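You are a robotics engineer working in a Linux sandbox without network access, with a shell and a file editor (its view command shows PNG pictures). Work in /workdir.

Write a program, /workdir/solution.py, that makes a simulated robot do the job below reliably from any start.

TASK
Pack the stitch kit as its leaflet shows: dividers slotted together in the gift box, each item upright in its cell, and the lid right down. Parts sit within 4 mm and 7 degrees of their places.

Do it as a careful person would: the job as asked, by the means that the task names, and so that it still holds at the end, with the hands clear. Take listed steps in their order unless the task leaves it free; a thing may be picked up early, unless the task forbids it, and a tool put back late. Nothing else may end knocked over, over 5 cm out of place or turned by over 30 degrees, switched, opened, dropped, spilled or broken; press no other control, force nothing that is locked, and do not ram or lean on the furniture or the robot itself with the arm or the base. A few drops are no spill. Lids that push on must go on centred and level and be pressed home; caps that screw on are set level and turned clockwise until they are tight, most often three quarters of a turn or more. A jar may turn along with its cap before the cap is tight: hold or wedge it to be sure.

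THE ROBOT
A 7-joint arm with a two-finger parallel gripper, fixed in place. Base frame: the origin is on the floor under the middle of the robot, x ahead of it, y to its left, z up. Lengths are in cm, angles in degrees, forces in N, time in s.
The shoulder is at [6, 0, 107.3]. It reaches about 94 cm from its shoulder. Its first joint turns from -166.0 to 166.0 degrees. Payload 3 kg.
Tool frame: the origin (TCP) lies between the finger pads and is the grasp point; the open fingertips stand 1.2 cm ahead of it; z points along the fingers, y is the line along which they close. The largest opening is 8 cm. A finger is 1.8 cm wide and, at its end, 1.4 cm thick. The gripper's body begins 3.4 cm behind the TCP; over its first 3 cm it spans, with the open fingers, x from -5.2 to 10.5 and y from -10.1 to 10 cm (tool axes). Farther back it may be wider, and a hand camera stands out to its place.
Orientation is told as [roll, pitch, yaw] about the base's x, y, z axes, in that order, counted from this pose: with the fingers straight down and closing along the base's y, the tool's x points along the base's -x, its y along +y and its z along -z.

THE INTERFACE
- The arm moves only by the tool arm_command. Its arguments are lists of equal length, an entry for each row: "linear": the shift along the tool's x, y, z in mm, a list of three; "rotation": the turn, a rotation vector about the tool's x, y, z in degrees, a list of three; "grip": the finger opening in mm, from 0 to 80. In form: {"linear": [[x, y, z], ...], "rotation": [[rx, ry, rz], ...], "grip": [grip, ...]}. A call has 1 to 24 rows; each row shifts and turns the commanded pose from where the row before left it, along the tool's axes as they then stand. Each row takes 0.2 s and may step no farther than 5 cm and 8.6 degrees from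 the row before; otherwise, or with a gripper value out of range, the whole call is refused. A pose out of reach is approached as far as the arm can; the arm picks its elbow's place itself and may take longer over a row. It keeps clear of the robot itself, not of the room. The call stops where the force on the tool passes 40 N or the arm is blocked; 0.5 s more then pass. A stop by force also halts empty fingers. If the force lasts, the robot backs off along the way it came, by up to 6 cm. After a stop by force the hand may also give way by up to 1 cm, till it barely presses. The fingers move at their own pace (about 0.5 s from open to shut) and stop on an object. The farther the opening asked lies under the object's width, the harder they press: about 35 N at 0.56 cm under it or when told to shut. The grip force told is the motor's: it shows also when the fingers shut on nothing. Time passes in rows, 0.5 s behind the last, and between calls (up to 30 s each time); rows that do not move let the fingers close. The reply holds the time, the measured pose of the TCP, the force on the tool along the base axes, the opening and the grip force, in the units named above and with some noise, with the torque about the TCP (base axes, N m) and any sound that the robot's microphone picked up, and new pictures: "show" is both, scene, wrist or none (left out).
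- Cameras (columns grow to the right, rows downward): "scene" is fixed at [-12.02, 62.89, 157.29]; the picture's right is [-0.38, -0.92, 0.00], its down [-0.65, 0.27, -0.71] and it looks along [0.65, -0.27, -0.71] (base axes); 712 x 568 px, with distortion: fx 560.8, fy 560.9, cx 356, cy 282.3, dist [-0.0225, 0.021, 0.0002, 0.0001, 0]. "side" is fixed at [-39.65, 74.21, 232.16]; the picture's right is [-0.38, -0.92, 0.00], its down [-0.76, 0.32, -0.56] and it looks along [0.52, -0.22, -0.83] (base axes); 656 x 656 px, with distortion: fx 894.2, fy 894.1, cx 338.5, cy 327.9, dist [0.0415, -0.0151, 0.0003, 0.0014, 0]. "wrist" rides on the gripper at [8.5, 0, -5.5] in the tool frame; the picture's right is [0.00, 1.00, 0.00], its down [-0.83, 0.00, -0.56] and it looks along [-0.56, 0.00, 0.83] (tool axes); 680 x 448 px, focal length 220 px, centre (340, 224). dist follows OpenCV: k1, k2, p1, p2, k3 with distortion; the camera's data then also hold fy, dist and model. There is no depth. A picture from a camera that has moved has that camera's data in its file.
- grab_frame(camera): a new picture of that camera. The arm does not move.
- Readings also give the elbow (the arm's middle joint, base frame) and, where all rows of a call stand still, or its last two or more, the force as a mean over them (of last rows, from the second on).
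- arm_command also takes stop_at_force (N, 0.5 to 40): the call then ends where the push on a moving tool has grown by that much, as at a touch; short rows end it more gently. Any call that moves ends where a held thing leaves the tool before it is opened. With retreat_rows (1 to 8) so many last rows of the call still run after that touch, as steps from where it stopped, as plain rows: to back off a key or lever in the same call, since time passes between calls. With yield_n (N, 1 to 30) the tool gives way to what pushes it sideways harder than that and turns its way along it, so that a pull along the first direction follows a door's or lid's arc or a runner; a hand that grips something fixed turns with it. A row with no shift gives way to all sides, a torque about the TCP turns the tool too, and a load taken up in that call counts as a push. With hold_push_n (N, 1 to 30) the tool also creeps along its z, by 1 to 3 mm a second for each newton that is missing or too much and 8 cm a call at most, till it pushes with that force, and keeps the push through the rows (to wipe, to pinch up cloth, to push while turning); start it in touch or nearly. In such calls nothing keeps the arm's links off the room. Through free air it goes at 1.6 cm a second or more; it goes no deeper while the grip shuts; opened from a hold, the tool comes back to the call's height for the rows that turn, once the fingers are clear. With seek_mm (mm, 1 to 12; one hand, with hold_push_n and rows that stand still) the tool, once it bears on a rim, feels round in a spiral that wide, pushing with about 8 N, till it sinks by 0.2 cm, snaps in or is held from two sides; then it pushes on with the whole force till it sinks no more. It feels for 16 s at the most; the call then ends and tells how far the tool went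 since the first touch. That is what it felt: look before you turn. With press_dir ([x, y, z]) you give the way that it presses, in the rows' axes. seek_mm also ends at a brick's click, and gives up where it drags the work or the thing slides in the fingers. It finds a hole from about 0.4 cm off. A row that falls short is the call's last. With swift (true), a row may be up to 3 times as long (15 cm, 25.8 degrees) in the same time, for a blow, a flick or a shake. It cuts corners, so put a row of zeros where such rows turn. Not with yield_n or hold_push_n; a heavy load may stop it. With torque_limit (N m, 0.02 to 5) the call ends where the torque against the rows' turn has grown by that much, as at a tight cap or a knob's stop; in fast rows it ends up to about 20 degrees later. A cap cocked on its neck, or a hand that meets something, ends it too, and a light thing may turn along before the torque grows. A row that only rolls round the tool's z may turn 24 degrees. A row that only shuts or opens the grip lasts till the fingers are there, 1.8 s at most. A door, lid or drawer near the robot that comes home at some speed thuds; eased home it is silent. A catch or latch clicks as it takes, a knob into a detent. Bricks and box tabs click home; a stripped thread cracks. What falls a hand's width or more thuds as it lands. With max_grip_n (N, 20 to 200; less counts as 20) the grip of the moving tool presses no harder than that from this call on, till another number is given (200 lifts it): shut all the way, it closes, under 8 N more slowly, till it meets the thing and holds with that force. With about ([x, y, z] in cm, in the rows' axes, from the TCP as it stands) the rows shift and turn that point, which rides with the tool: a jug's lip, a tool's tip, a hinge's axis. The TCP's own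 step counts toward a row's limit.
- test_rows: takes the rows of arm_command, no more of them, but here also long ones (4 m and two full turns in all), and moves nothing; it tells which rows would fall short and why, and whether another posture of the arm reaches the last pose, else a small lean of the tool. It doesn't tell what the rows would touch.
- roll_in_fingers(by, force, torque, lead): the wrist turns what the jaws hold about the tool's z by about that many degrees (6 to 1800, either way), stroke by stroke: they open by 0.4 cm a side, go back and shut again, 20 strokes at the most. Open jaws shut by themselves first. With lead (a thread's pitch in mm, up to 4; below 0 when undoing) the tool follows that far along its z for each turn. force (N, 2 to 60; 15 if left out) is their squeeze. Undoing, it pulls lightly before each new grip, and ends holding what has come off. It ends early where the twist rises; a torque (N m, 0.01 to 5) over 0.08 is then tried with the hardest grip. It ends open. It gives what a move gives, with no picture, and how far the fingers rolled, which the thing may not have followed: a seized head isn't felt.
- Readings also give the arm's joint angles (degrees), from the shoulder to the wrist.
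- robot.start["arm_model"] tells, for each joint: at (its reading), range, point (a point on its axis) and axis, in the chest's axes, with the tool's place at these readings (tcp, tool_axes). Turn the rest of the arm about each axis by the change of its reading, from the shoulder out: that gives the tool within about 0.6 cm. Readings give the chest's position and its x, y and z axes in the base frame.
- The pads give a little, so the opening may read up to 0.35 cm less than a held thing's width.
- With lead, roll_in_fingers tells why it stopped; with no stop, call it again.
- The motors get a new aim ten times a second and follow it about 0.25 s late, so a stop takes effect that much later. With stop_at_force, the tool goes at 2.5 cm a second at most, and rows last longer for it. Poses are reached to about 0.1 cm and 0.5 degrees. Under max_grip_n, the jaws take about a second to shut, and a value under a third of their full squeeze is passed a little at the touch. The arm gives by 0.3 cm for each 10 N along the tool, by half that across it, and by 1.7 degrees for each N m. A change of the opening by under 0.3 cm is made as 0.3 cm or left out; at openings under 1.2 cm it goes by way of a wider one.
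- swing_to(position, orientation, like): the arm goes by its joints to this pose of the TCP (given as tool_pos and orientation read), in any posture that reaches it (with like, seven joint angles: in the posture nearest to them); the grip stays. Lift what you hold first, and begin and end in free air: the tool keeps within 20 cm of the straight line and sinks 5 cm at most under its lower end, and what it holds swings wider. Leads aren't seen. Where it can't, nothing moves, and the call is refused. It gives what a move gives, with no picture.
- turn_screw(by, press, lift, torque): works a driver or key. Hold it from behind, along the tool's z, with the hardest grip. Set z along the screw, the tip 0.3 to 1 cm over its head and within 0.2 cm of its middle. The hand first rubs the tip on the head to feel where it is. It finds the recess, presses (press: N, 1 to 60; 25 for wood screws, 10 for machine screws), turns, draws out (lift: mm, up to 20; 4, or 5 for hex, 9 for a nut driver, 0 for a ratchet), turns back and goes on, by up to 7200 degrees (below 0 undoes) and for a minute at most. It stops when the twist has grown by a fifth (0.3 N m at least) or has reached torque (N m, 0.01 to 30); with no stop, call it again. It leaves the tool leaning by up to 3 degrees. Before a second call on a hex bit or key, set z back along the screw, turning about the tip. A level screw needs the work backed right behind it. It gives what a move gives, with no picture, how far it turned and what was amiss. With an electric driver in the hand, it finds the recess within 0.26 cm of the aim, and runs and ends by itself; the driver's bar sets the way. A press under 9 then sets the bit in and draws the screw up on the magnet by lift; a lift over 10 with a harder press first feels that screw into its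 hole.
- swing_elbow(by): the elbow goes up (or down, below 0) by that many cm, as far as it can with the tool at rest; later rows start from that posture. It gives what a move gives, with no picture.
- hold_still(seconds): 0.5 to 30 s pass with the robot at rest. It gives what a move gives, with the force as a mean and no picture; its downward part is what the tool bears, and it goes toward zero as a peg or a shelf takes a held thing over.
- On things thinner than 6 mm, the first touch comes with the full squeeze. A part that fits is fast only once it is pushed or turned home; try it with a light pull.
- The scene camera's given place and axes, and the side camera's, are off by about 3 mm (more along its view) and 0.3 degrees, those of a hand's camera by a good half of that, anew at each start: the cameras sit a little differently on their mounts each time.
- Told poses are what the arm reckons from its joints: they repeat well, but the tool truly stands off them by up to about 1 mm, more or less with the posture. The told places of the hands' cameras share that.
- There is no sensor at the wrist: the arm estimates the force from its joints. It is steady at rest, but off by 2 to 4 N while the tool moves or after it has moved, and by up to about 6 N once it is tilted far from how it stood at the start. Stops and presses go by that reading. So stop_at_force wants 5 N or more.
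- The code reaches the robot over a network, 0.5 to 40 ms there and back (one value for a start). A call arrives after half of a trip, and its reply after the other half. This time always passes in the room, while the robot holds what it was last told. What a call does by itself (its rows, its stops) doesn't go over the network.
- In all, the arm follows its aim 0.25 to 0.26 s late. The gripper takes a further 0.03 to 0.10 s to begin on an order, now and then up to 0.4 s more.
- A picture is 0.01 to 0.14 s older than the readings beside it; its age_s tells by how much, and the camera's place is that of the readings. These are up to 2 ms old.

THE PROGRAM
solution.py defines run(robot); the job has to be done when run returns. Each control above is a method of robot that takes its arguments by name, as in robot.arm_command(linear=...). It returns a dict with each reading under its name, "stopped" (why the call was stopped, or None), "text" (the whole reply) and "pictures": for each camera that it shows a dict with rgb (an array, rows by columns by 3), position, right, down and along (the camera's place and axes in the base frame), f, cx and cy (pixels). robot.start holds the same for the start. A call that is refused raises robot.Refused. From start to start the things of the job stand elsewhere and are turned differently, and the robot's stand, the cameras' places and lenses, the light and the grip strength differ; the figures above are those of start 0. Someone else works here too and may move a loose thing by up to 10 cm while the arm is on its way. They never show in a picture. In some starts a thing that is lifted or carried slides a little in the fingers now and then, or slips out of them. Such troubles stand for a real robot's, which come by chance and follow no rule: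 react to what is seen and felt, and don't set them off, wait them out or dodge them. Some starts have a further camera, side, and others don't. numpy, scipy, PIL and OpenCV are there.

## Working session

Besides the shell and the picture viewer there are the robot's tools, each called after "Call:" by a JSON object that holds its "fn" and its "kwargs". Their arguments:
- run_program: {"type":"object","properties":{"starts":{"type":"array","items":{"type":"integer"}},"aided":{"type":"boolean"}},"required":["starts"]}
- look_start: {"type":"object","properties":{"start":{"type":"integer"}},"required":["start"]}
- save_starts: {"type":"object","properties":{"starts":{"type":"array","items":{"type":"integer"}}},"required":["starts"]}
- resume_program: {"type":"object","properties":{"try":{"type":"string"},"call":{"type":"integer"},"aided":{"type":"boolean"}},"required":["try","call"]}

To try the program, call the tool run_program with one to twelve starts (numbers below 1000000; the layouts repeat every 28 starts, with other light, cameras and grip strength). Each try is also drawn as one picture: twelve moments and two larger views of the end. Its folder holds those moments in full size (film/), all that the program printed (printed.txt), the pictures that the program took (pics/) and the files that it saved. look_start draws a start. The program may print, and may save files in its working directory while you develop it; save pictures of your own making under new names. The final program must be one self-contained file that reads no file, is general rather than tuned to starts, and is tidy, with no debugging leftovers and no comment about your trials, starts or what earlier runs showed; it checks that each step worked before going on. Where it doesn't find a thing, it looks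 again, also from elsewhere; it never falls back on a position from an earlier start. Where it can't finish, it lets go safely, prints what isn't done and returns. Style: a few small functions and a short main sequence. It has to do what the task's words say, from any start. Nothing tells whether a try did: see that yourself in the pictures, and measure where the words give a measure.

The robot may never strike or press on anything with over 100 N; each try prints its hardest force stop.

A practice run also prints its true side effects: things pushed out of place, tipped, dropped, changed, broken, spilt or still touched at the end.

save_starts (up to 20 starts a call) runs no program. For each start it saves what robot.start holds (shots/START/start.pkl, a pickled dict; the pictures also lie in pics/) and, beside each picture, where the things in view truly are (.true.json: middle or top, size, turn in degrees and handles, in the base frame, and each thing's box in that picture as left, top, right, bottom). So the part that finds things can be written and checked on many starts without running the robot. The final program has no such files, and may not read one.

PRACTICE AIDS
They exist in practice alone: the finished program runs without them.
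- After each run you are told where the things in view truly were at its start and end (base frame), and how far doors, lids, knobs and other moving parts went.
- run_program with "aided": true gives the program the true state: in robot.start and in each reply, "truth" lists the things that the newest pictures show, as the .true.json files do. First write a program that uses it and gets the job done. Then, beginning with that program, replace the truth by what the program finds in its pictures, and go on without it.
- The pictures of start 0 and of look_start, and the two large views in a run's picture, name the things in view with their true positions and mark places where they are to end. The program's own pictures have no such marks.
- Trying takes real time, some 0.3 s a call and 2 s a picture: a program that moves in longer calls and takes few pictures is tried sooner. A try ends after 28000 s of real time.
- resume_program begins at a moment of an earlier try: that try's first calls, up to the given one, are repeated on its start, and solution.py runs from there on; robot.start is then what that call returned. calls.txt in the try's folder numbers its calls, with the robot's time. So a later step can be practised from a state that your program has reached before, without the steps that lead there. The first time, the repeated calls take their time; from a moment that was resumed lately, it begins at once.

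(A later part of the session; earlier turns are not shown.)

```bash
    hands = start @ turn(Z, heading(bench.box.pose[:3, 1])) @ yaws(90, 360) @ DOWN
    hand = hands[np.argmax(np.minimum(worker.room(hands, 0, item), 0.4))]
    arm.move(*worker.route(shift(z=3.5) @ hand), grip=0, rest=2)
    if abs(arm.touch(shift(z=-0.12) @ hand, 5)) < 0.3:
        arm.move(shift(*way) @ arm.aim, step=0.15, rest=2)
    arm.move(shift(z=4) @ arm.aim, step=1)


def seated(worker, item):
    """Whether an item is seen to stand on its seat; one that is a little off is slid there first."""
    for _ in range(3):
        seen, error = inspect(worker, item, UPRIGHT)
        if seen and norm(spot(error)) < 0.28:
            return True
        if not seen or item.half_height > 1.2 or norm(spot(error)) > 1.8:
            break
        nudge(worker, item)
    item.pose = item.pose if seen else None
    return False


def pack_item(worker, item):
    for _ in range(6):
        worker.take(item, lambda part: item_plan(worker, part))
        if not worker.direct:
            worker.park()
        elif drop_in(worker, item) and seated(worker, item):
            worker.bench.packed.append(item)
            return
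    raise Unfinished(f"the {item.name} does not go in")


def lid_plan(worker, lid):
    """Take the lid by its knot, leaning the hand as little as the reach allows."""
    leans = sorted(itertools.product(range(-16, 41, 8), range(-28, 29, 4)), key=lambda lean: abs(lean[0]) + 2 * abs(lean[1]))
    for slant, roll in leans:
        grip, askew = grip_at((0, 0, 1.45), slant), shift(z=1.45) @ turn(X, roll) @ shift(z=-1.45)
        rooms = worker.room(lid.pose @ yaws(180, 360) @ askew @ grip, lid.thickness + PLAY, lid)
        if rooms.max() > 0.5 and divider_seat(worker, lid, grip) is not None:
            note("lid plan", slant, roll)
            return yaws(180, 360)[rooms.argmax()], grip, askew
    raise Unfinished("the lid is out of reach")


def put_lid_on(worker):
    arm, bench, lid = worker.arm, worker.bench, worker.bench.lid

    def hand(*offset):
        seat = divider_seat(worker, lid, worker.grip)
        if seat is None:
            raise Unfinished("the box is out of reach")
        return seat @ shift(*offset) @ worker.grip

    for x, y in ((0, 0), (0, 0), (0, 0.15), (0, -0.15), (0.15, 0), (-0.15, 0), (0, 0)):
        if not worker.load:
            worker.take(lid, lambda part: lid_plan(worker, part))
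        if not worker.bring(lambda: hand(11, 0, 4.5)):
            continue
        arm.move(hand(x, y, 3), rest=2)
        arm.trim(hand(x, y, 2.2))
        short = arm.touch(hand(x, y, -0.3), 10)
        note("lid", short, pv(inv(hand(0, 0, 0)) @ arm.pose))
        if short > 1.1:
            arm.move(hand(x, y, 4), step=1)
            continue
        arm.touch(hand(x, y, -1.0), 22)
        worker.let_go(1.2)
        score, lid.pose = refit([worker.look_down(spot(bench.box.pose @ shift(y=-8)), 16)], lid, bench.seat(lid), (0.3, 0.3, 0.3, 1, 1, 1))
        note("lid on", score, pv(inv(bench.seat(lid)) @ lid.pose))
        if score > FOUND and norm(spot(lid.pose - bench.seat(lid))) < 0.4 and tilt_of(lid.pose) < 1.5:
            return
    raise Unfinished("the lid does not go down")


def run(robot):
    worker = Worker(robot)
    try:
        look_round(worker, robot)
        for divider in worker.bench.dividers:
            pack_divider(worker, divider)
        for item in worker.bench.items:
            pack_item(worker, item)
        put_lid_on(worker)
        print("The kit is packed.")
    except Unfinished as trouble:
        print(f"Not done: {trouble}.")
    worker.arm.move(shift(z=8) @ worker.arm.aim, grip=8)
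EOF
./mk.sh; python3 - <<'EOF'
import re
s=open('/workdir/t8.py').read()
s=s.replace("b.find_furniture","b.spot_furniture").replace("def note(*a): scores[a[1]]=a[2]","def note(*a):\n    if a[0]=='found': scores[a[1]]=a[2]")
open('/workdir/t8.py','w').write(s)
s=open('/workdir/off.py').read()
s=s.replace("PALM)","PALM_HULL)").replace("FINGER_PARTS","FINGER_HULLS")
open('/workdir/off.py','w').write(s)
EOF
python3 t8.py 006_start1 006_start5 006_start8 006_start18 006_start26 006_start27 | sed 's/np.float64//g' | grep -v ^006
```

```text
  lid 0.85 [26.59  6.92  0.09] div [(0.34), (0.33)] [(22.8, -3.8), (17.6, -9.1), (28.1, -9.1), (33.3, -9.1), (-5.0, -13.6)] 25.1
   purple 0.76 e0.1 t0/0; blue 0.70 e0.1 t0/0; green 0.71 e0.1 t0/0; yellow 0.73 e0.1 t0/0; red 0.71 e0.1 t0/0; pin 0.75 e0.1 t0/0; tape 0.68 e0.2 t29/26; thimble 0.53 e0.1 t0/0; bead 0.82 e0.1 t0/0; black 0.65 e0.1 t0/0; white 0.75 e-1.0 t0/
  lid 0.85 [  26.33    7.06 -179.98] div [(0.08), (0.06)] [None, None, None, None, None] 34.7
   purple 0.67 e0.2 t0/0; blue 0.63 e0.2 t0/0; green 0.64 e0.1 t0/0; yellow 0.70 e0.2 t0/0; red 0.64 e0.1 t0/0; pin 0.63 e0.2 t0/0; tape 0.66 e0.3 t0/0; thimble 0.46 e0.2 t0/96; bead 0.71 e0.3 t0/0; black 0.60 e0.2 t0/0; white 0.71 e-1.0 t0/
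  lid 0.85 [26.64  7.12  0.03] div [(0.36), (0.4)] [(22.9, -3.7), (17.6, -8.9), (28.1, -8.9), (33.3, -8.9), (-5.0, -13.4)] 35.8
   purple 0.31 e2.0 t77/90; blue 0.62 e0.1 t0/0; green 0.68 e0.2 t0/0; yellow 0.79 e0.2 t0/0; red 0.67 e0.1 t0/0; pin 0.71 e0.1 t0/0; tape 0.69 e0.2 t0/0; thimble 0.71 e0.3 t0/0; bead 0.52 e0.3 t74/90; black 0.61 e0.2 t0/0; white 0.80 e-1.0 t0/
  lid 0.68 [26.67  7.05  0.04] div [(0.4), (0.5)] [(0.2, -13.6), (22.9, -9.0), (17.7, -9.0), (28.2, -9.1), (33.4, -9.1)] 22.8
   purple 0.72 e0.2 t0/0; blue 0.71 e0.1 t0/0; green 0.67 e0.1 t0/0; yellow 0.77 e0.1 t0/0; red 0.44 e0.3 t87/90; pin 0.64 e0.2 t0/0; tape 0.79 e0.2 t0/0; thimble 0.71 e0.2 t0/0; bead 0.56 e0.1 t0/0; black 0.63 e0.2 t0/0; white 0.38 e-1.0 t101/
  lid 0.63 [26.52  6.97  0.01] div [(0.44), (0.15)] [(0.1, -13.5), (17.5, -9.0), (22.9, -9.0), (28.0, -9.0), None] 23.6
   purple 0.68 e0.1 t0/0; blue 0.59 e0.3 t84/90; green 0.67 e0.1 t0/0; yellow 0.70 e0.1 t0/0; red 0.73 e0.1 t0/0; pin 0.62 e0.1 t0/0; tape 0.83 e0.1 t0/0; thimble 0.76 e0.1 t0/0; bead 0.54 e0.2 t87/90; black 0.70 e0.1 t0/0; white 0.90 e-1.0 t0/
  lid 0.85 [  26.35    6.96 -179.96] div [(0.33), (0.32)] [(22.6, -3.8), (17.4, -9.1), (27.9, -9.0), (33.1, -9.1), (5.2, -13.6)] 21.7
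   purple 0.67 e0.1 t0/0; blue 0.61 e0.1 t0/0; green 0.69 e0.1 t0/0; yellow 0.70 e0.2 t0/0; red 0.28 e1.4 t37/90; pin 0.47 e42.2 t15/28; tape 0.67 e0.2 t0/0; thimble 0.59 e1.3 t136/0; bead 0.84 e0.2 t0/0; black 0.51 e0.2 t0/0; white tin MISSING 0.13
```

```bash
cd /workdir; ls; wc -l src/*; cat mk.sh; cat dev_tail.py; cat src/10_geom.py src/20_parts.py
```

```text
arm0.py
dev_tail.py
devlog.py
exp1.py
exp2.py
final.py
geo.py
m1.pkl
m1.py
m2.pkl
m2.py
m3.py
m4.py
m5.py
mk.sh
mont.py
moves.py
off.py
old
pics
runs
shots
solution.py
src
start0
t1.py
t2.py
t3.py
t4.py
t5.py
t6.py
t7.py
t8.py
t9.py
v
vis0.py
   95 src/10_geom.py
  235 src/20_parts.py
  207 src/30_view.py
  125 src/40_bench.py
  130 src/50_arm.py
  203 src/60_moves.py
  267 src/70_job.py
 1262 total
#!/bin/bash
cd /workdir; cat src/*.py > final.py; if [ "$1" = final ]; then sed -e '/^ *note(.*)$/d' final.py > solution.py; else cat final.py dev_tail.py > solution.py; fi


import pickle as _pk, builtins as _bi
_notes=[]
def note(*a):
    _notes.append(f"[{len(_L.log)-1}] "+" ".join(np.array2string(x,precision=2,suppress_small=True) if isinstance(x,np.ndarray) else f"{x:.2f}" if isinstance(x,(float,np.floating)) else str(x) for x in a))
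class _Log:
    def __init__(s,robot):
        s._r=robot; s.start=robot.start; s.Refused=robot.Refused; s.log=[]; s._add('start',{},robot.start)
    def _add(s,n,k,r):
        d={a:b for a,b in r.items() if a!='pictures'}
        d['pictures']={c:{a:b for a,b in p.items() if a!='rgb'} for c,p in (r.get('pictures') or {}).items()}
        s.log.append((n,k,d))
        if r.get('stopped'): _notes.append(f"[{len(s.log)-1}] STOP {r['stopped']} F={r.get('ft_force')} z={r.get('tool_pos')}")
        for a,b in r.items():
            if a.startswith('out of reach') or 'sound' in a or 'heard' in a: _notes.append(f"[{len(s.log)-1}] {a}: {b}")
    def __getattr__(s,n):
        def f(**k):
            r=getattr(s._r,n)(**k); s._add(n,k,r); return r
        return f
def pv(T): return np.r_[T[:3,3],rotation_vector(T)]
_run=run
def run(robot):
    global _L
    _L=_Log(robot)
    try: _run(_L)
    finally:
        _pk.dump(_L.log,open('log.pkl','wb')); open('notes.txt','w').write("\n".join(_notes)+"\n")
"""Pack the stitch kit: dividers into the gift box, each item into its cell, then the lid.

Lengths are in cm and angles in degrees. A pose is a 4 x 4 matrix in the base frame.
Things are found by their colours and measured by fitting their edges in the wrist camera.
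"""
import copy
import itertools

import cv2
import numpy as np
from numpy.linalg import inv, norm
from scipy.spatial.transform import Rotation

X, Y, Z = np.eye(3)


# ---------------------------------------------------------------- geometry

def shift(x=0.0, y=0.0, z=0.0):
    pose = np.eye(4)
    pose[:3, 3] = x, y, z
    return pose


def turn(axis, angle=1.0):
    """A turn about the origin by the rotation vector axis * angle."""
    pose = np.eye(4)
    pose[:3, :3] = Rotation.from_rotvec(np.multiply(axis, angle), degrees=True).as_matrix()
    return pose


def spot(pose):
    return pose[..., :3, 3]


def apply(pose, points):
    return points @ np.swapaxes(pose[..., :3, :3], -1, -2) + pose[..., None, :3, 3]


def local(pose, point):
    """A point of the base frame in the frame of the pose."""
    return (point - spot(pose)) @ pose[:3, :3]


def unit(vector):
    return vector / (norm(vector, axis=-1, keepdims=True) + 1e-12)


def heading(vector):
    return np.degrees(np.arctan2(vector[1], vector[0]))


def angle_between(a, b):
    return np.degrees(np.arccos(np.clip(unit(a) @ unit(b), -1, 1)))


def swing(a, b):
    """The shortest turn that takes direction a to direction b."""
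    axis = np.cross(a, b)
    return turn(unit(axis) if norm(axis) > 1e-9 else X, angle_between(a, b))


def rotation_vector(pose):
    return Rotation.from_matrix(pose[:3, :3]).as_rotvec(degrees=True)


def corners(x, y, z):
    return np.array(list(itertools.product(x, y, z)), float)


def span(low, high, spacing):
    return np.linspace(low, high, int(np.ceil((high - low) / spacing)) + 1)


def tilt_of(pose):
    return angle_between(pose[:3, 2], Z)


def placed(points, turns):
    """Each of the turns at each of the points."""
    poses = np.tile(turns, (len(points), 1, 1, 1))
    poses[..., :3, 3] += points[:, None]
    return poses.reshape(-1, 4, 4)


def solid_distance(points, half):
    """Signed distance to a block with three half sizes, or to a cylinder with radius and half height."""
    if len(half) == 2:
        points = np.stack([norm(points[..., :2], axis=-1), points[..., 2]], axis=-1)
    beyond = np.abs(points) - half
    return norm(np.maximum(beyond, 0), axis=-1) + np.minimum(beyond.max(-1), 0)


def yaws(step, stop=180):
    return np.array([turn(Z, yaw) for yaw in range(0, stop, step)])


# ---------------------------------------------------------------- the parts and their shapes

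GREENER, REDDER = np.array([-1.0, 1.0, 0.0]), np.array([1.0, 0.0, -1.0])
SIDES = [(k, side * (X, Y)[k], (Y, X)[k]) for k in (0, 1) for side in (-1, 1)]


def line(start, end, outward=(0, 0, 0), spacing=0.4):
    """Samples of an edge: rows of point, direction and the side on which the part's tint ends, if it does."""
    start, end = np.array(start, float), np.array(end, float)
    count = max(3, int(norm(end - start) / spacing))
    points = start + np.outer((np.arange(count) + 0.5) / count, end - start)
    return np.stack(np.broadcast_arrays(points, unit(end - start), outward), axis=1)


def side_of(half, k, out, along, outward=(0, 0, 0), spacing=0.4):
    """The edge along one of the SIDES of a rectangle."""
    middle, run = half[k] * out, half[1 - k] * along
    return line(middle - run, middle + run, outward, spacing)


def patch(points, normal=Z):
    """Samples of a surface: rows of point and normal."""
    return np.stack(np.broadcast_arrays(points, normal), axis=1)


def border(half, height, spacing, facing=0):
    """Surface samples round a rectangle that face up (0), outward (1) or inward (-1)."""
    return np.concatenate([patch(side_of(half, k, out, along, spacing=spacing)[:, 0] + height * Z,
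                                 facing * out if facing else Z) for k, out, along in SIDES])


class Part:
    """A thing at a pose. skin maps colours to surface samples; solids are pairs of offset and half sizes."""
    name, pose, skin, solids, tint = "", None, {}, [], GREENER

    def distance(self, points):
        return np.min([solid_distance(local(self.pose @ offset, points), half) for offset, half in self.solids], axis=0)

    def hulls(self):
        """Points round each of the solids, in the part's own frame."""
        return [apply(offset, corners(*np.outer(half, (-1, 1)))) for offset, half in self.solids]


class Pads(Part):
    """The black finger pads in the tool frame; the wrist camera is calibrated on them."""

    def __init__(self, opening):
        self.half = opening / 2

    def edges(self, _eye):
        back, front, top, tip = -0.82, 0.89, -0.54, 0.94
        runs = [((back, 0.25, top), (back, 0.8, top)), ((front, 0.3, tip), (front, 0.75, tip)),
                ((-0.65, 0.79, top), (0.65, 0.79, top)), ((front, 0.915, -0.4), (front, 0.905, 0.8))]
        return np.concatenate([line(*((np.array(run) + self.half * Y) * (1, s, 1)), spacing=0.1)
                               for run in runs for s in (-1, 1)])


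class Mat(Part):
    """The work mat, with the origin in the middle of its top, and the table under it."""
    name, half, thickness = "mat", np.array([40.0, 16.85]), 1.2
    skin = {"not wood": border(half - 1.2, 0, 3), "wood": border(half + 1.5, -thickness, 3)}
    solids = [(shift(z=-5), (*half, 5)), (shift(z=-5 - thickness), (200, 200, 5))]

    def edges(self, _eye):
        return np.concatenate([side_of(self.half, k, out, along, out, 2) for k, out, along in SIDES])

    def inset(self, points):
        """How far inside its edge the points lie."""
        return (self.half - np.abs(local(self.pose, points)[..., :2])).min(-1)

    def ground(self, points):
        return self.pose[2, 3] - self.thickness * (self.inset(points) < 0)


class Leaflet(Part):
    """Origin in the middle of its foot; it leans back towards y."""
    name, lean = "leaflet", turn(X, -29)
    pictures = corners((-16, -14, -11, -4, -2, 2, 4, 8.5, 11, 16, 19), [0], (3.3, 6.6))
    margins = np.vstack([corners(span(-20, 20, 4), [0], [0.5]), corners((-20.5, -19, -7.5, 20.7), [0], (2, 5, 8))])
    skin = {"teal": patch(apply(lean, pictures), -lean[:3, 1]), "white": patch(apply(lean, margins), -lean[:3, 1]),
            "wood": patch(corners(span(-20, 20, 4), [-0.8], [0]))}
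    solids = [(lean @ shift(0, 4, 12), (22, 4.7, 19.5))]


class Box(Part):
    """Origin in the middle of the rim; x runs along it and y away from the wall with the sticker."""
    name, outer, inner, height, depth = "gift box", (10.9, 5.65), (10.6, 5.35), 4.6, 4.2
    skin = {"teal": np.vstack([border(outer, -0.7, 2, 1), border(outer, -3.5, 2, 1), border(inner, -0.7, 2, -1)]),
            "not teal": np.vstack([patch(corners(span(-7, 7, 2), (-2, 0, 2), [-3])), border((12, 6.8), -0.5, 3)])}
    solids = [(shift(-10.75, 0, -2.3), (0.15, 5.65, 2.3)), (shift(10.75, 0, -2.3), (0.15, 5.65, 2.3)),
              (shift(0, -5.5, -2.3), (10.9, 0.15, 2.3)), (shift(0, 5.5, -2.3), (10.9, 0.15, 2.3))]

    def edges(self, eye):
        edges = []
        for k, out, along in SIDES:
            if eye @ out > self.outer[k] + 1:
                edges += [side_of(half, k, out, along, spacing=0.6) for half in (self.inner, self.outer)]
            elif eye @ out > self.inner[k] + 0.15:
                edges.append(side_of(self.inner, k, out, along, Z - out))
            else:
                edges.append(side_of(self.outer, k, out, along, Z + out))
        return np.concatenate(edges)


class Lid(Part):
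    """Origin in the middle of its top, under the knot of the bow."""
    name, outer, height, thickness, seat = "lid", (11.35, 6.1), 1.9, 2.16, shift(z=0.28)
    skin = {"teal": patch(corners((-10.5, -7, -2.5, 2.5, 7, 10.5), (-5.3, -2.8, 2.8, 5.3), [0])),
            "ribbon": patch(np.vstack([corners((-10.5, -8, 8, 10.5), [0], [0]), corners([0], (-5.3, -4, 4, 5.3), [0])]))}
    solids = [(shift(z=-0.95), (*outer, 0.95)), (shift(z=0.85), (4.5, 1.1, 0.85))]

    def edges(self, eye):
        edges = []
        for k, out, along in SIDES:
            if eye @ out < self.outer[k]:
                edges.append(side_of(self.outer, k, out, along, out + Z))
            end = self.outer[k] * out
            edges += [line(0.5 * end + 0.8 * side, end + 0.8 * side, -side, 0.25) for side in (-along, along)]
        return np.concatenate(edges)


class Divider(Part):
    """Origin in its middle, x along it; slots are open at the top (mouth 1) or the bottom (-1)."""
    tint, half_height, thickness = REDDER, 1.5, 0.3

    def __init__(self, name, half_length, slots, mouth, seat):
        self.name, self.half_length, self.seat = name, half_length, shift(z=1.5 - Box.depth) @ seat
        notch = [(-0.35, 1.5), (-0.19, 1.2), (-0.19, 0), (0.19, 0), (0.19, 1.2), (0.35, 1.5)]
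        slotted = [(-half_length, 1.3), (0.15 - half_length, 1.5), *((s + x, z) for s in slots for x, z in notch),
                   (half_length - 0.15, 1.5), (half_length, 1.3)]
        self.outline = np.insert(mouth * np.array([*slotted, (half_length, -1.5), (-half_length, -1.5)]), 1, 0, axis=1)
        self.solids = [(np.eye(4), (half_length, 0.15, 1.5))]
        along, beyond = span(0.3 - half_length, half_length - 0.3, 1.2), half_length + np.array([0.5, 1.0])
        self.skin = {"brown": np.vstack([patch(corners(along, [0.15 * s], (-0.5, 0.8)), s * Y) for s in (-1, 1)]),
                     "not brown": patch(corners([*beyond, *-beyond], [0], (0, 1.5)))}

    def edges(self, eye):
        starts, ends = self.outline, np.roll(self.outline, -1, 0)
        normals = unit(np.cross(ends - starts, Y))
        facing = ((eye - starts) * normals).sum(1) > 0
        edges = []
        for i, (start, end) in enumerate(zip(starts, ends)):
            edges += [line(start + s * 0.15 * Y, end + s * 0.15 * Y, normals[i] + s * Y)
                      for s in (-1, 1) if (s * eye[1] > 0.15) != facing[i]]
            if facing[i] != facing[i - 1]:
                edges.append(line(start - 0.1 * Y, start + 0.1 * Y, normals[i] + normals[i - 1]))
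        return np.concatenate(edges)


class Stand(Part):
    """The blocks between which a divider stands at first; it has the pose of that divider."""
    name = "stand"

    def __init__(self, divider):
        self.pose = divider.pose
        self.solids = [(shift(side * (divider.half_length - 1.65), 0, -1), (0.95, 1.15, 0.5)) for side in (-1, 1)]


class Item(Part):
    """A round item about its z axis: a profile of (radius, height) from top to bottom, and its bands' colours."""

    def __init__(self, name, profile, colours, cell, raised=0.0):
        self.name, self.profile, self.colours = name, np.array(profile, float), colours
        self.radius, self.half_height = self.profile.max(0)
        self.thickness, self.solids = 2 * self.radius, [(np.eye(4), (self.radius, self.half_height))]
        self.seat = shift(4.3 * cell[0], 2.75 * cell[1], self.half_height + raised - Box.depth)
        self.normals = unit(np.diff(self.profile, axis=0)[:, ::-1] * (-1, 1))
        bands = {}
        for upper, lower, normal, colour in zip(self.profile, self.profile[1:], self.normals, colours):
            count = int(norm(lower - upper) / 0.9 + 0.6)
            for share in (np.arange(count) + 0.5) / max(count, 1):
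                radius, height = upper + share * (lower - upper)
                points, radial = self.ring(radius, height, int(4 + 6 * radius))
                bands.setdefault(colour, []).append(patch(points, normal[0] * radial + normal[1] * Z))
        self.skin = {colour: np.concatenate(rings) for colour, rings in bands.items()}
        self.colour = min(self.skin, key=lambda colour: colour in ("white", "cream"))
        if self.colour == "steel":    # it mirrors its surroundings, so it shows by its rim alone
            self.skin["edge"] = patch(self.ring(self.radius, self.half_height, 20)[0])
            self.skin["not edge"] = patch(self.ring(0.5 * self.radius, self.half_height, 8)[0])

    @staticmethod
    def ring(radius, height, count):
        angles = np.arange(count) * 2 * np.pi / count
        radial = np.transpose([np.cos(angles), np.sin(angles), 0 * angles])
        return radius * radial + height * Z, radial

    def hulls(self):
        return [np.concatenate([self.ring(self.radius, side * self.half_height, 12)[0] for side in (-1, 1)])]

    def resting(self, tilt):
        """The pose in which it touches the ground at the origin's height when tilted about y."""
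        lean = turn(Y, tilt)
        return shift(z=-apply(lean, self.hulls()[0])[:, 2].min()) @ lean

    def edges(self, eye):
        edges = []
        for i in range(1, len(self.colours)):
            points, radial = self.ring(*self.profile[i], int(8 + 20 * self.profile[i, 0]))
            above, below = (((eye - points) * (r * radial + z * Z)).sum(1) > 0 for r, z in self.normals[i - 1:i + 1])
            shown = above | below if self.colours[i - 1] != self.colours[i] else above != below
            edges.append(np.stack([points, np.cross(Z, radial), 0 * points], axis=1)[shown])
        for upper, lower, (r, z) in zip(self.profile, self.profile[1:], self.normals):
            cosine = (r * upper[0] + z * (upper[1] - eye[2])) / (r * norm(eye[:2]) + 1e-9)
            if abs(cosine) < 1 and upper[1] - lower[1] > 0.4:
                for side in (-1, 1):
                    angle = np.arctan2(eye[1], eye[0]) + side * np.arccos(cosine)
                    radial = np.array([np.cos(angle), np.sin(angle), 0])
                    edges.append(line(*(r * radial + z * Z for r, z in (upper, lower)), spacing=0.25))
        return np.concatenate(edges)


def spool(colour, cell):
    top, end = [(0, 1.9), (0.28, 1.9), (0.95, 1.9), (1.4, 1.9), (1.38, 1.62)], ["black", colour, "cream", "cream"]
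    return Item(colour + " spool", top + [(r, -z) for r, z in top[::-1]], end + [colour] + end[::-1], cell)


def kit_dividers():
    return [Divider("long divider", 10.5, (-6.45, -2.15, 2.15, 6.45), 1, np.eye(4)),
            *(Divider("short divider", 5.25, [0], -1, shift(x) @ turn(Z, 90)) for x in (-2.15, 2.15, -6.45, 6.45))]


def kit_items():
    """The items in the leaflet's order. A cell is (column, row): the row by the sticker is -1, the other 1."""
    tin = [(1.65, 0.83), (1.65, -0.85), (0, -0.85)]
    return [*(spool(colour, (2 - i, 1)) for i, colour in enumerate(("purple", "blue", "green", "yellow", "red"))),
            Item("pin tin", [(0, 0.85), *tin], ["steel"] * 3, (-1, -1)),
            Item("tape measure", [(0, 0.85), (0.71, 0.85), (1.72, 0.82), (1.72, -0.82), (0, -0.85)],
                 ["white", "orange", "orange", "orange"], (1, -1)),
            Item("thimble", [(0, 1.1), (0.5, 1.1), (0.78, 0.6), (0.92, -1.1), (0, -1.1)], ["brass"] * 4, (0, -1)),
            Item("bead pot", [(0, 1.85), (1.5, 1.85), (1.5, 1.0), (1.45, -1.85), (0, -1.85)],
                 ["white", "white", "pink", "pink"], (-2, -1)),
            spool("black", (2, -1)),
            Item("white tin", [(0, 0.85), (1.17, 0.85), *tin], ["yellow", "white", "white", "white"], (-1, -1), 1.7)]
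```

```bash
cd /workdir; cat src/30_view.py src/40_bench.py
```

```text
# ---------------------------------------------------------------- pictures: colours and edges

# hue, its tolerance, least and most saturation, least and most brightness
COLOURS = {"red": (0, 5, 0.65, 1, 0.15, 1), "orange": (26, 12, 0.48, 1, 0.35, 1), "brown": (32, 8, 0.5, 1, 0.15, 1),
           "wood": (26, 12, 0.16, 0.45, 0.4, 1), "brass": (44, 14, 0.4, 1, 0.12, 1),
           "yellow": (50, 12, 0.45, 1, 0.45, 1), "green": (116, 16, 0.35, 1, 0.12, 1),
           "teal": (168, 32, 0.14, 0.55, 0.12, 1), "blue": (223, 10, 0.45, 1, 0.12, 1),
           "purple": (278, 20, 0.33, 1, 0.12, 1), "pink": (338, 13, 0.3, 0.72, 0.25, 1),
           "black": (0, 180, 0, 1, 0, 0.25), "white": (0, 180, 0, 0.15, 0.75, 1), "cream": (0, 180, 0, 0.4, 0.65, 1),
           "steel": (0, 180, 0, 0.35, 0, 1), "ribbon": (332, 22, 0.2, 0.8, 0.25, 1)}


class View:
    """One picture, with the place of its camera and the pixels that are not hidden."""

    def __init__(self, picture, camera=None, gains=None):
        self.rgb = np.asarray(picture["rgb"], np.float32)
        self.camera = told_camera(picture) if camera is None else camera
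        self.eye = spot(self.camera)
        self.focal = np.array([picture["f"], picture.get("fy", picture["f"])])
        self.centre = np.array([picture["cx"], picture["cy"]]) - 0.5
        self.radial = picture.get("dist", (0, 0))[:2]
        self.clear = np.zeros(self.rgb.shape[:2], np.float32)
        self.clear[2:-2, 2:-2] = 1
        self.balance(grey_gains(self.palest()) if gains is None else gains)

    def project(self, points):
        ahead = local(self.camera, points)
        flat = ahead[..., :2] / np.maximum(ahead[..., 2:], 0.01)
        if any(self.radial):
            square = np.minimum((flat ** 2).sum(-1, keepdims=True), 1)
            flat = flat * (1 + square * (self.radial[0] + square * self.radial[1]))
        return flat * self.focal + self.centre

    def hide(self, points, margin=3):
        """Leave out the part of the picture that a convex thing covers."""
        points = points[local(self.camera, points)[:, 2] > 0.1]
        if len(points):
            hull = cv2.convexHull(np.clip(self.project(points), -5000, 5000).round().astype(np.int32))
            cv2.fillConvexPoly(self.clear, hull, 0)
            cv2.polylines(self.clear, [hull], True, 0, 2 * margin)

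    def without(self, parts):
        """The same picture with some parts left out."""
        view = copy.copy(self)
        view.clear = self.clear.copy()
        for part in parts:
            for hull in part.hulls():
                view.hide(apply(part.pose, hull), 1)
        return view

    def balance(self, gains):
        balanced = np.minimum(cv2.GaussianBlur(self.rgb, (3, 3), 0.6) * np.float32(gains) / 255, 1)
        self.hsv, self.maps = cv2.split(cv2.cvtColor(balanced, cv2.COLOR_RGB2HSV)), {}

    def palest(self):
        """The colours of the palest pixels that are not overexposed."""
        colours = self.rgb[self.rgb.max(2) < 250]
        return colours[colours.min(1) >= np.percentile(colours.min(1), 90)]

    def colours_at(self, points):
        pixels = self.project(points)
        return sample(self.rgb, pixels)[sample(self.clear, pixels) > 0.99]

    def colour(self, name):
        """For each pixel, how well it has a colour, from 0 to 1."""
        if name.startswith("not "):
            return 1 - self.colour(name[4:])
        if name == "edge" and name not in self.maps:
            slopes = [cv2.Sobel(self.hsv[2] ** 0.5, -1, *order) for order in ((1, 0), (0, 1))]
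            self.maps[name] = cv2.GaussianBlur(np.clip(6 * np.hypot(*slopes) - 0.4, 0, 1), (3, 3), 0)
        if name not in self.maps:
            (hue, saturation, value), (middle, tolerance, *limits) = self.hsv, COLOURS[name]
            misses = [(np.abs((hue - middle + 180) % 360 - 180) - tolerance) / 80,
                      limits[0] - saturation, saturation - limits[1], limits[2] - value, value - limits[3]]
            self.maps[name] = np.clip(1 - 10 * np.max(misses, axis=0), 0, 1)
        return self.maps[name]


def grey_gains(colours):
    """The gains for red, green and blue that make most of these colours grey."""
    typical = np.median(colours, axis=0)
    return np.clip(typical.max() / typical, 1, 1.5)


def told_camera(picture):
    camera = shift(*picture["position"])
    axes = np.transpose([picture["right"], picture["down"], picture["along"]])
    camera[:3, :3] = Rotation.from_matrix(axes).as_matrix()
    return camera


def sample(image, pixels):
    """Bilinear values of an image at pixel places; zero outside it."""
    flat = np.clip(pixels, -9, 9999).reshape(-1, 1, 2).astype(np.float32)
    parts = [cv2.remap(image, flat[i:i + 30000], None, cv2.INTER_LINEAR) for i in range(0, len(flat), 30000)]
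    return np.concatenate(parts or [[]]).reshape(pixels.shape[:-1] + image.shape[2:])


def coloured(views, colour, points):
    """Those of the points at or beside which a colour shows in most of the pictures that see them."""
    spread = [cv2.dilate(view.colour(colour) * view.clear, np.ones((7, 7))) - 0.45 * view.clear for view in views]
    return points[sum(sample(image, view.project(points)) for image, view in zip(spread, views)) > 0]


def likeness(views, part, poses):
    """How well the pictures' colours bear out each of the poses, from 0 to 1."""
    if len(poses) > 3000:
        return np.concatenate([likeness(views, part, some) for some in np.array_split(poses, 2)])
    shares = []
    for colour, skin in part.skin.items():
        points, normals = apply(poses, skin[:, 0]), skin[:, 1] @ np.swapaxes(poses[:, :3, :3], 1, 2)
        weight = match = 1e-6
        for view in views:
            pixels = view.project(points)
            facing = np.maximum((unit(view.eye - points) * normals).sum(-1), 0)
            seen, doubt = facing * sample(view.clear, pixels), 0.15 * facing.sum(1) / len(views)
            weight = weight + seen.sum(1) + doubt
            match = match + (seen * sample(view.colour(colour), pixels)).sum(1) + 0.25 * doubt
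        shares.append(match / weight)
    return np.prod(shares, axis=0) ** (1 / len(shares))


def climb(views, part, pose, slack):
    """The pose of the best likeness nearby; slack is as for fit."""
    random = np.random.default_rng(0)
    for scale in (1, 0.7, 0.5, 0.3, 0.2):
        steps = np.vstack([np.zeros(6), random.normal(size=(60, 6)) * slack * scale])
        moves = np.tile(np.eye(4), (len(steps), 1, 1))
        moves[:, :3, 3], moves[:, :3, :3] = steps[:, :3], Rotation.from_rotvec(steps[:, 3:], degrees=True).as_matrix()
        pose = pose @ moves[np.argmax(likeness(views, part, pose @ moves))]
    return pose


def match_edges(view, pose, edges, tint, radius):
    """For each edge sample: the offset to the picture's edge, its weight, and whether it is in view.

    The last result holds the offset's derivatives by a shift and a turn in the part's own axes.
    """
    def at(points):
        return view.project(apply(pose, points))

    points = edges[:, 0]
    pixels = at(points)
    along = unit(at(points + 0.01 * edges[:, 1]) - pixels)
    across = along[:, ::-1] * [-1, 1]
    steps = np.arange(-radius - 1, radius + 1.01, 0.25)
    ray = pixels[:, None] + steps[:, None] * across[:, None]
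    profile = sum(sample(view.rgb, ray + k * along[:, None]) for k in (-1, 0, 1)) / 3
    rise, steps = profile[:, 8:] - profile[:, :-8], steps[4:-4]
    side = np.sign(((at(points + 0.01 * edges[:, 2]) - pixels) * across).sum(1))[:, None]
    strength = np.where(side == 0, norm(rise, axis=2), np.maximum(-side * (rise @ tint), 0))
    inner = strength[:, 1:-1]
    peaks = np.where((inner >= strength[:, :-2]) & (inner >= strength[:, 2:]), inner, 0)
    best = np.argmax(np.sqrt(peaks) * np.exp(-0.5 * (steps[1:-1] / radius) ** 2), axis=1)
    peak = peaks[np.arange(len(best)), best]
    crest = np.maximum(strength - 0.7 * peak[:, None], 0) * (np.abs(steps - steps[best + 1, None]) < 1.6)
    offset = crest @ steps / (crest.sum(1) + 1e-9)
    seen = sample(view.clear, pixels) > 0.99
    slope = np.transpose([((at(points + 0.001 * axis) - pixels) * across).sum(1) / 0.001 for axis in np.eye(3)])
    weight = np.minimum(peak / np.where(side[:, 0] == 0, 28, 16), 1) ** 2 * seen
    return offset, weight, seen, np.hstack([slope, np.radians(np.cross(points, slope))])


def fit(views, part, pose, slack, radii=(6, 4, 3, 2, 2)):
    """Refine a pose till the part's edges lie on the pictures'.

    slack tells how far it may plausibly shift and turn along its own axes.
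    Returns the share of the edges in view that were found, and the pose.
    """
    stiffness, moved = 1 / (np.square(slack) + 1e-6), np.zeros(6)
    for radius in radii:
        found = [match_edges(view, pose, part.edges(local(pose, view.eye)), part.tint, radius) for view in views]
        offset, weight, seen, slope = (np.concatenate(column) for column in zip(*found))
        step = np.zeros(6)
        for scale in (1.0, 0.5, 0.3, 0.3):
            trust = slope.T * weight / (1 + ((offset - slope @ step) / (scale * radius)) ** 2)
            step = np.linalg.solve(trust @ slope + np.diag(stiffness), trust @ offset - stiffness * moved)
        moved += step
        pose = pose @ shift(*step[:3]) @ turn(step[3:])
    agreement = weight * np.exp(-0.5 * (offset - slope @ step) ** 2)
    return agreement.sum() / max(seen.sum(), 0.5 * len(seen) / len(views)), pose


def best(results):
    """The best of some pairs of score and pose."""
    return max(results, key=lambda result: result[0], default=(0.0, None))


def refit(views, part, pose, slack):
    """Fit from the pose and from beside it. The score is the edges' share times the likeness."""
    nudges = [np.zeros(3)] + [0.3 * side * axis for axis, free in zip((X, Y), slack) if free > 0.2 for side in (-1, 1)]
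    fits = [fit(views, part, pose @ shift(*nudge), slack) for nudge in nudges]
    return best((share * likeness(views, part, found[None])[0], found) for share, found in fits)


def search(views, part, poses, slack, tries=3):
    """The best score and pose that can be reached from some rough poses."""
    results = []
    scores = likeness(views, part, poses)
    while len(results) < tries and scores.max(initial=0) > 0.2:
        pose = poses[scores.argmax()]
        scores[norm(spot(poses) - spot(pose), axis=1) < 1.5] = 0
        results.append(refit(views, part, climb(views, part, pose, slack), slack))
    return best(results)


# ---------------------------------------------------------------- where the things are

SHOULDER = np.array([6.0, 0.0, 107.3])
FOUND = 0.25    # the least score of a thing that counts as seen
ON_GROUND = np.array([0.5, 0.5, 0.03, 0, 0, 2.5])
UPRIGHT = np.array([0.4, 0.4, 0.05, 0, 0, 0])
ASKEW = np.array([0.4, 0.4, 0.4, 8, 8, 0])


class Unfinished(Exception):
    """A step of the job cannot be done."""


class Bench:
    """The things on the table, as last seen."""

    def __init__(self):
        self.box, self.lid, self.mat, self.leaflet = Box(), Lid(), Mat(), Leaflet()
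        self.dividers, self.items = kit_dividers(), kit_items()
        self.stands, self.packed = [], []

    def things(self, *but):
        things = [self.mat, self.leaflet, self.box, self.lid, *self.dividers, *self.stands, *self.items]
        return [thing for thing in things if thing.pose is not None and thing not in but]

    def clearance(self, points, *but):
        """The distance of each point from the nearest thing."""
        return np.min([thing.distance(points) for thing in self.things(*but)], axis=0)

    def seat(self, part):
        return self.box.pose @ part.seat

    def update(self, part, pose):
        """Take a part to be at a pose; what is packed in the box goes along with it."""
        if part is self.box:
            pose = pose if pose[:3, 0] @ part.pose[:3, 0] > 0 else pose @ turn(Z, 180)
            for inside in self.packed:
                inside.pose = pose @ inv(part.pose) @ inside.pose
        part.pose = pose

    def in_box(self, points):
        return (np.abs(local(self.box.pose, points)[..., :2]) < Box.outer).all(-1)

    def ground(self, points):
        """The points, brought down to the table, the mat or the floor of the box."""
        height = self.mat.pose[2, 3] - Mat.thickness * (self.mat.inset(points) < 0)
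        return np.column_stack([points[:, :2], np.where(self.in_box(points), self.box.pose[2, 3] - Box.depth, height)])

    def grid(self, spacing, margin=0):
        """Points on the ground over the mat and a margin round it."""
        return self.ground(apply(self.mat.pose, corners(*(span(-h - margin, h + margin, spacing) for h in Mat.half), [0])))

    def spot_box(self, views, around, reach, heights):
        """Search round a point for the box, before the height of the table is known."""
        across = span(-reach, reach, 2.5)
        points = around + corners(across, across, heights)
        points = points[(norm(points - SHOULDER, axis=1) < 95) & (points[:, 0] > -20)]
        score, pose = search(views, self.box, placed(points, yaws(15)), (1, 1, 1, 0, 0, 5), 4)
        if score > FOUND:
            self.box.pose = pose if pose[:3, 1] @ (spot(pose) - SHOULDER) > 0 else pose @ turn(Z, 180)
        return score > FOUND

    def spot_furniture(self, views):
        """Find the mat under the box, and the leaflet behind it."""
        slants = np.array([turn(Z, yaw) for yaw in range(-30, 31, 6)])
        poses = self.box.pose @ placed(corners(span(-12, 12, 1.5), span(-12, 12, 1.5), [-Box.height]), slants[3:-3])
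        score, self.mat.pose = search(views, self.mat, poses, (1, 1, 0, 0, 0, 1.5))
        if score < FOUND / 2:
            raise Unfinished("the mat cannot be seen")
        poses = self.mat.pose @ placed(corners(span(-30, 30, 1.5), span(17, 38, 1), [-Mat.thickness]), slants)
        pose = poses[likeness(views, self.leaflet, poses).argmax()]
        self.leaflet.pose = climb(views, self.leaflet, pose, (1, 0.7, 0, 0, 0, 3))

    def rough_poses(self, views, part):
        """The ways in which a part may rest: for each, poses at which its colour shows and their slack."""
        square, level = turn(Z, heading(self.mat.pose[:3, 0])), self.mat.pose[2, 3]
        if part is self.box:
            points = self.grid(1.5, -2) * (1, 1, 0) + (level + Box.height) * Z
            poses = placed(points[norm(points - spot(part.pose), axis=1) < 16], square @ yaws(12))
            return [(poses, ON_GROUND * (1.6, 1.6, 1, 1, 1, 1.6))]
        if part is self.lid:
            points = coloured(views, "ribbon", self.grid(1) * (1, 1, 0) + (level + Lid.height) * Z)
            return [(placed(points, square @ yaws(10)), ON_GROUND)]
        if isinstance(part, Divider):
            return [(placed(coloured(views, "brown", self.grid(0.6) + 1.5 * Z), square @ yaws(15)), ON_GROUND)]
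        points = coloured(views, part.colour, self.grid(0.5, 9) + part.half_height * Z) - part.half_height * Z
        on_edge = points[np.abs(self.mat.inset(points) + 0.3) < 1.2] * (1, 1, 0) + (level - Mat.thickness) * Z
        points = points[np.argsort(-likeness(views, part, placed(points, part.resting(0)[None])))[:400]]
        return [(placed(points, part.resting(0)[None]), UPRIGHT),
                (placed(points[::2], square @ yaws(30, 360) @ part.resting(90)), ASKEW),
                (placed(on_edge, square @ yaws(45, 360) @ part.resting(28)), ASKEW),
                (placed(points[self.in_box(points)][::2] + 2.2 * Z, yaws(90, 360) @ part.resting(20)), 2 * ASKEW)]

    def find(self, views, part):
        """Search for a part where no other known thing shows; returns the score and the pose."""
        if part is not self.box:
            views = [view.without(self.things(part, self.mat)) for view in views]
        results = [search(views, part, poses, slack) for poses, slack in self.rough_poses(views, part)]
        return best((score * (0.85 if i else 1), pose) for i, (score, pose) in enumerate(results))

    def follow(self, views, part):
        """Measure a part again, where it was or wherever it has gone; returns whether it was seen."""
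        slack = ON_GROUND if not isinstance(part, Item) else UPRIGHT if tilt_of(part.pose) < 1 else ASKEW
        score, pose = refit(views, part, part.pose, slack)
        note("follow", part.name, score, pv(inv(part.pose) @ pose))
        if score < 0.55 or part is self.box or slack is ASKEW:
            score, pose = best([(1.1 * score, pose), self.find(views, part)])
            note("   then", score, pv(inv(part.pose) @ pose))
        if score > FOUND:
            self.update(part, pose)
        return score > FOUND

    def survey(self, views, parts):
        """Search afresh for some parts; one that is not seen is left without a pose."""
        for part in parts:
            part.pose = part.pose if part is self.box else None
        for part in parts:
            score, pose = self.find(views, part)
            note("found", part.name, score, local(self.box.pose, spot(pose)) if score else "", tilt_of(pose) if score else "")
            if score > FOUND:
                self.update(part, pose)
                if isinstance(part, Divider) and len(self.stands) < len(self.dividers):
                    self.stands.append(Stand(part))
```

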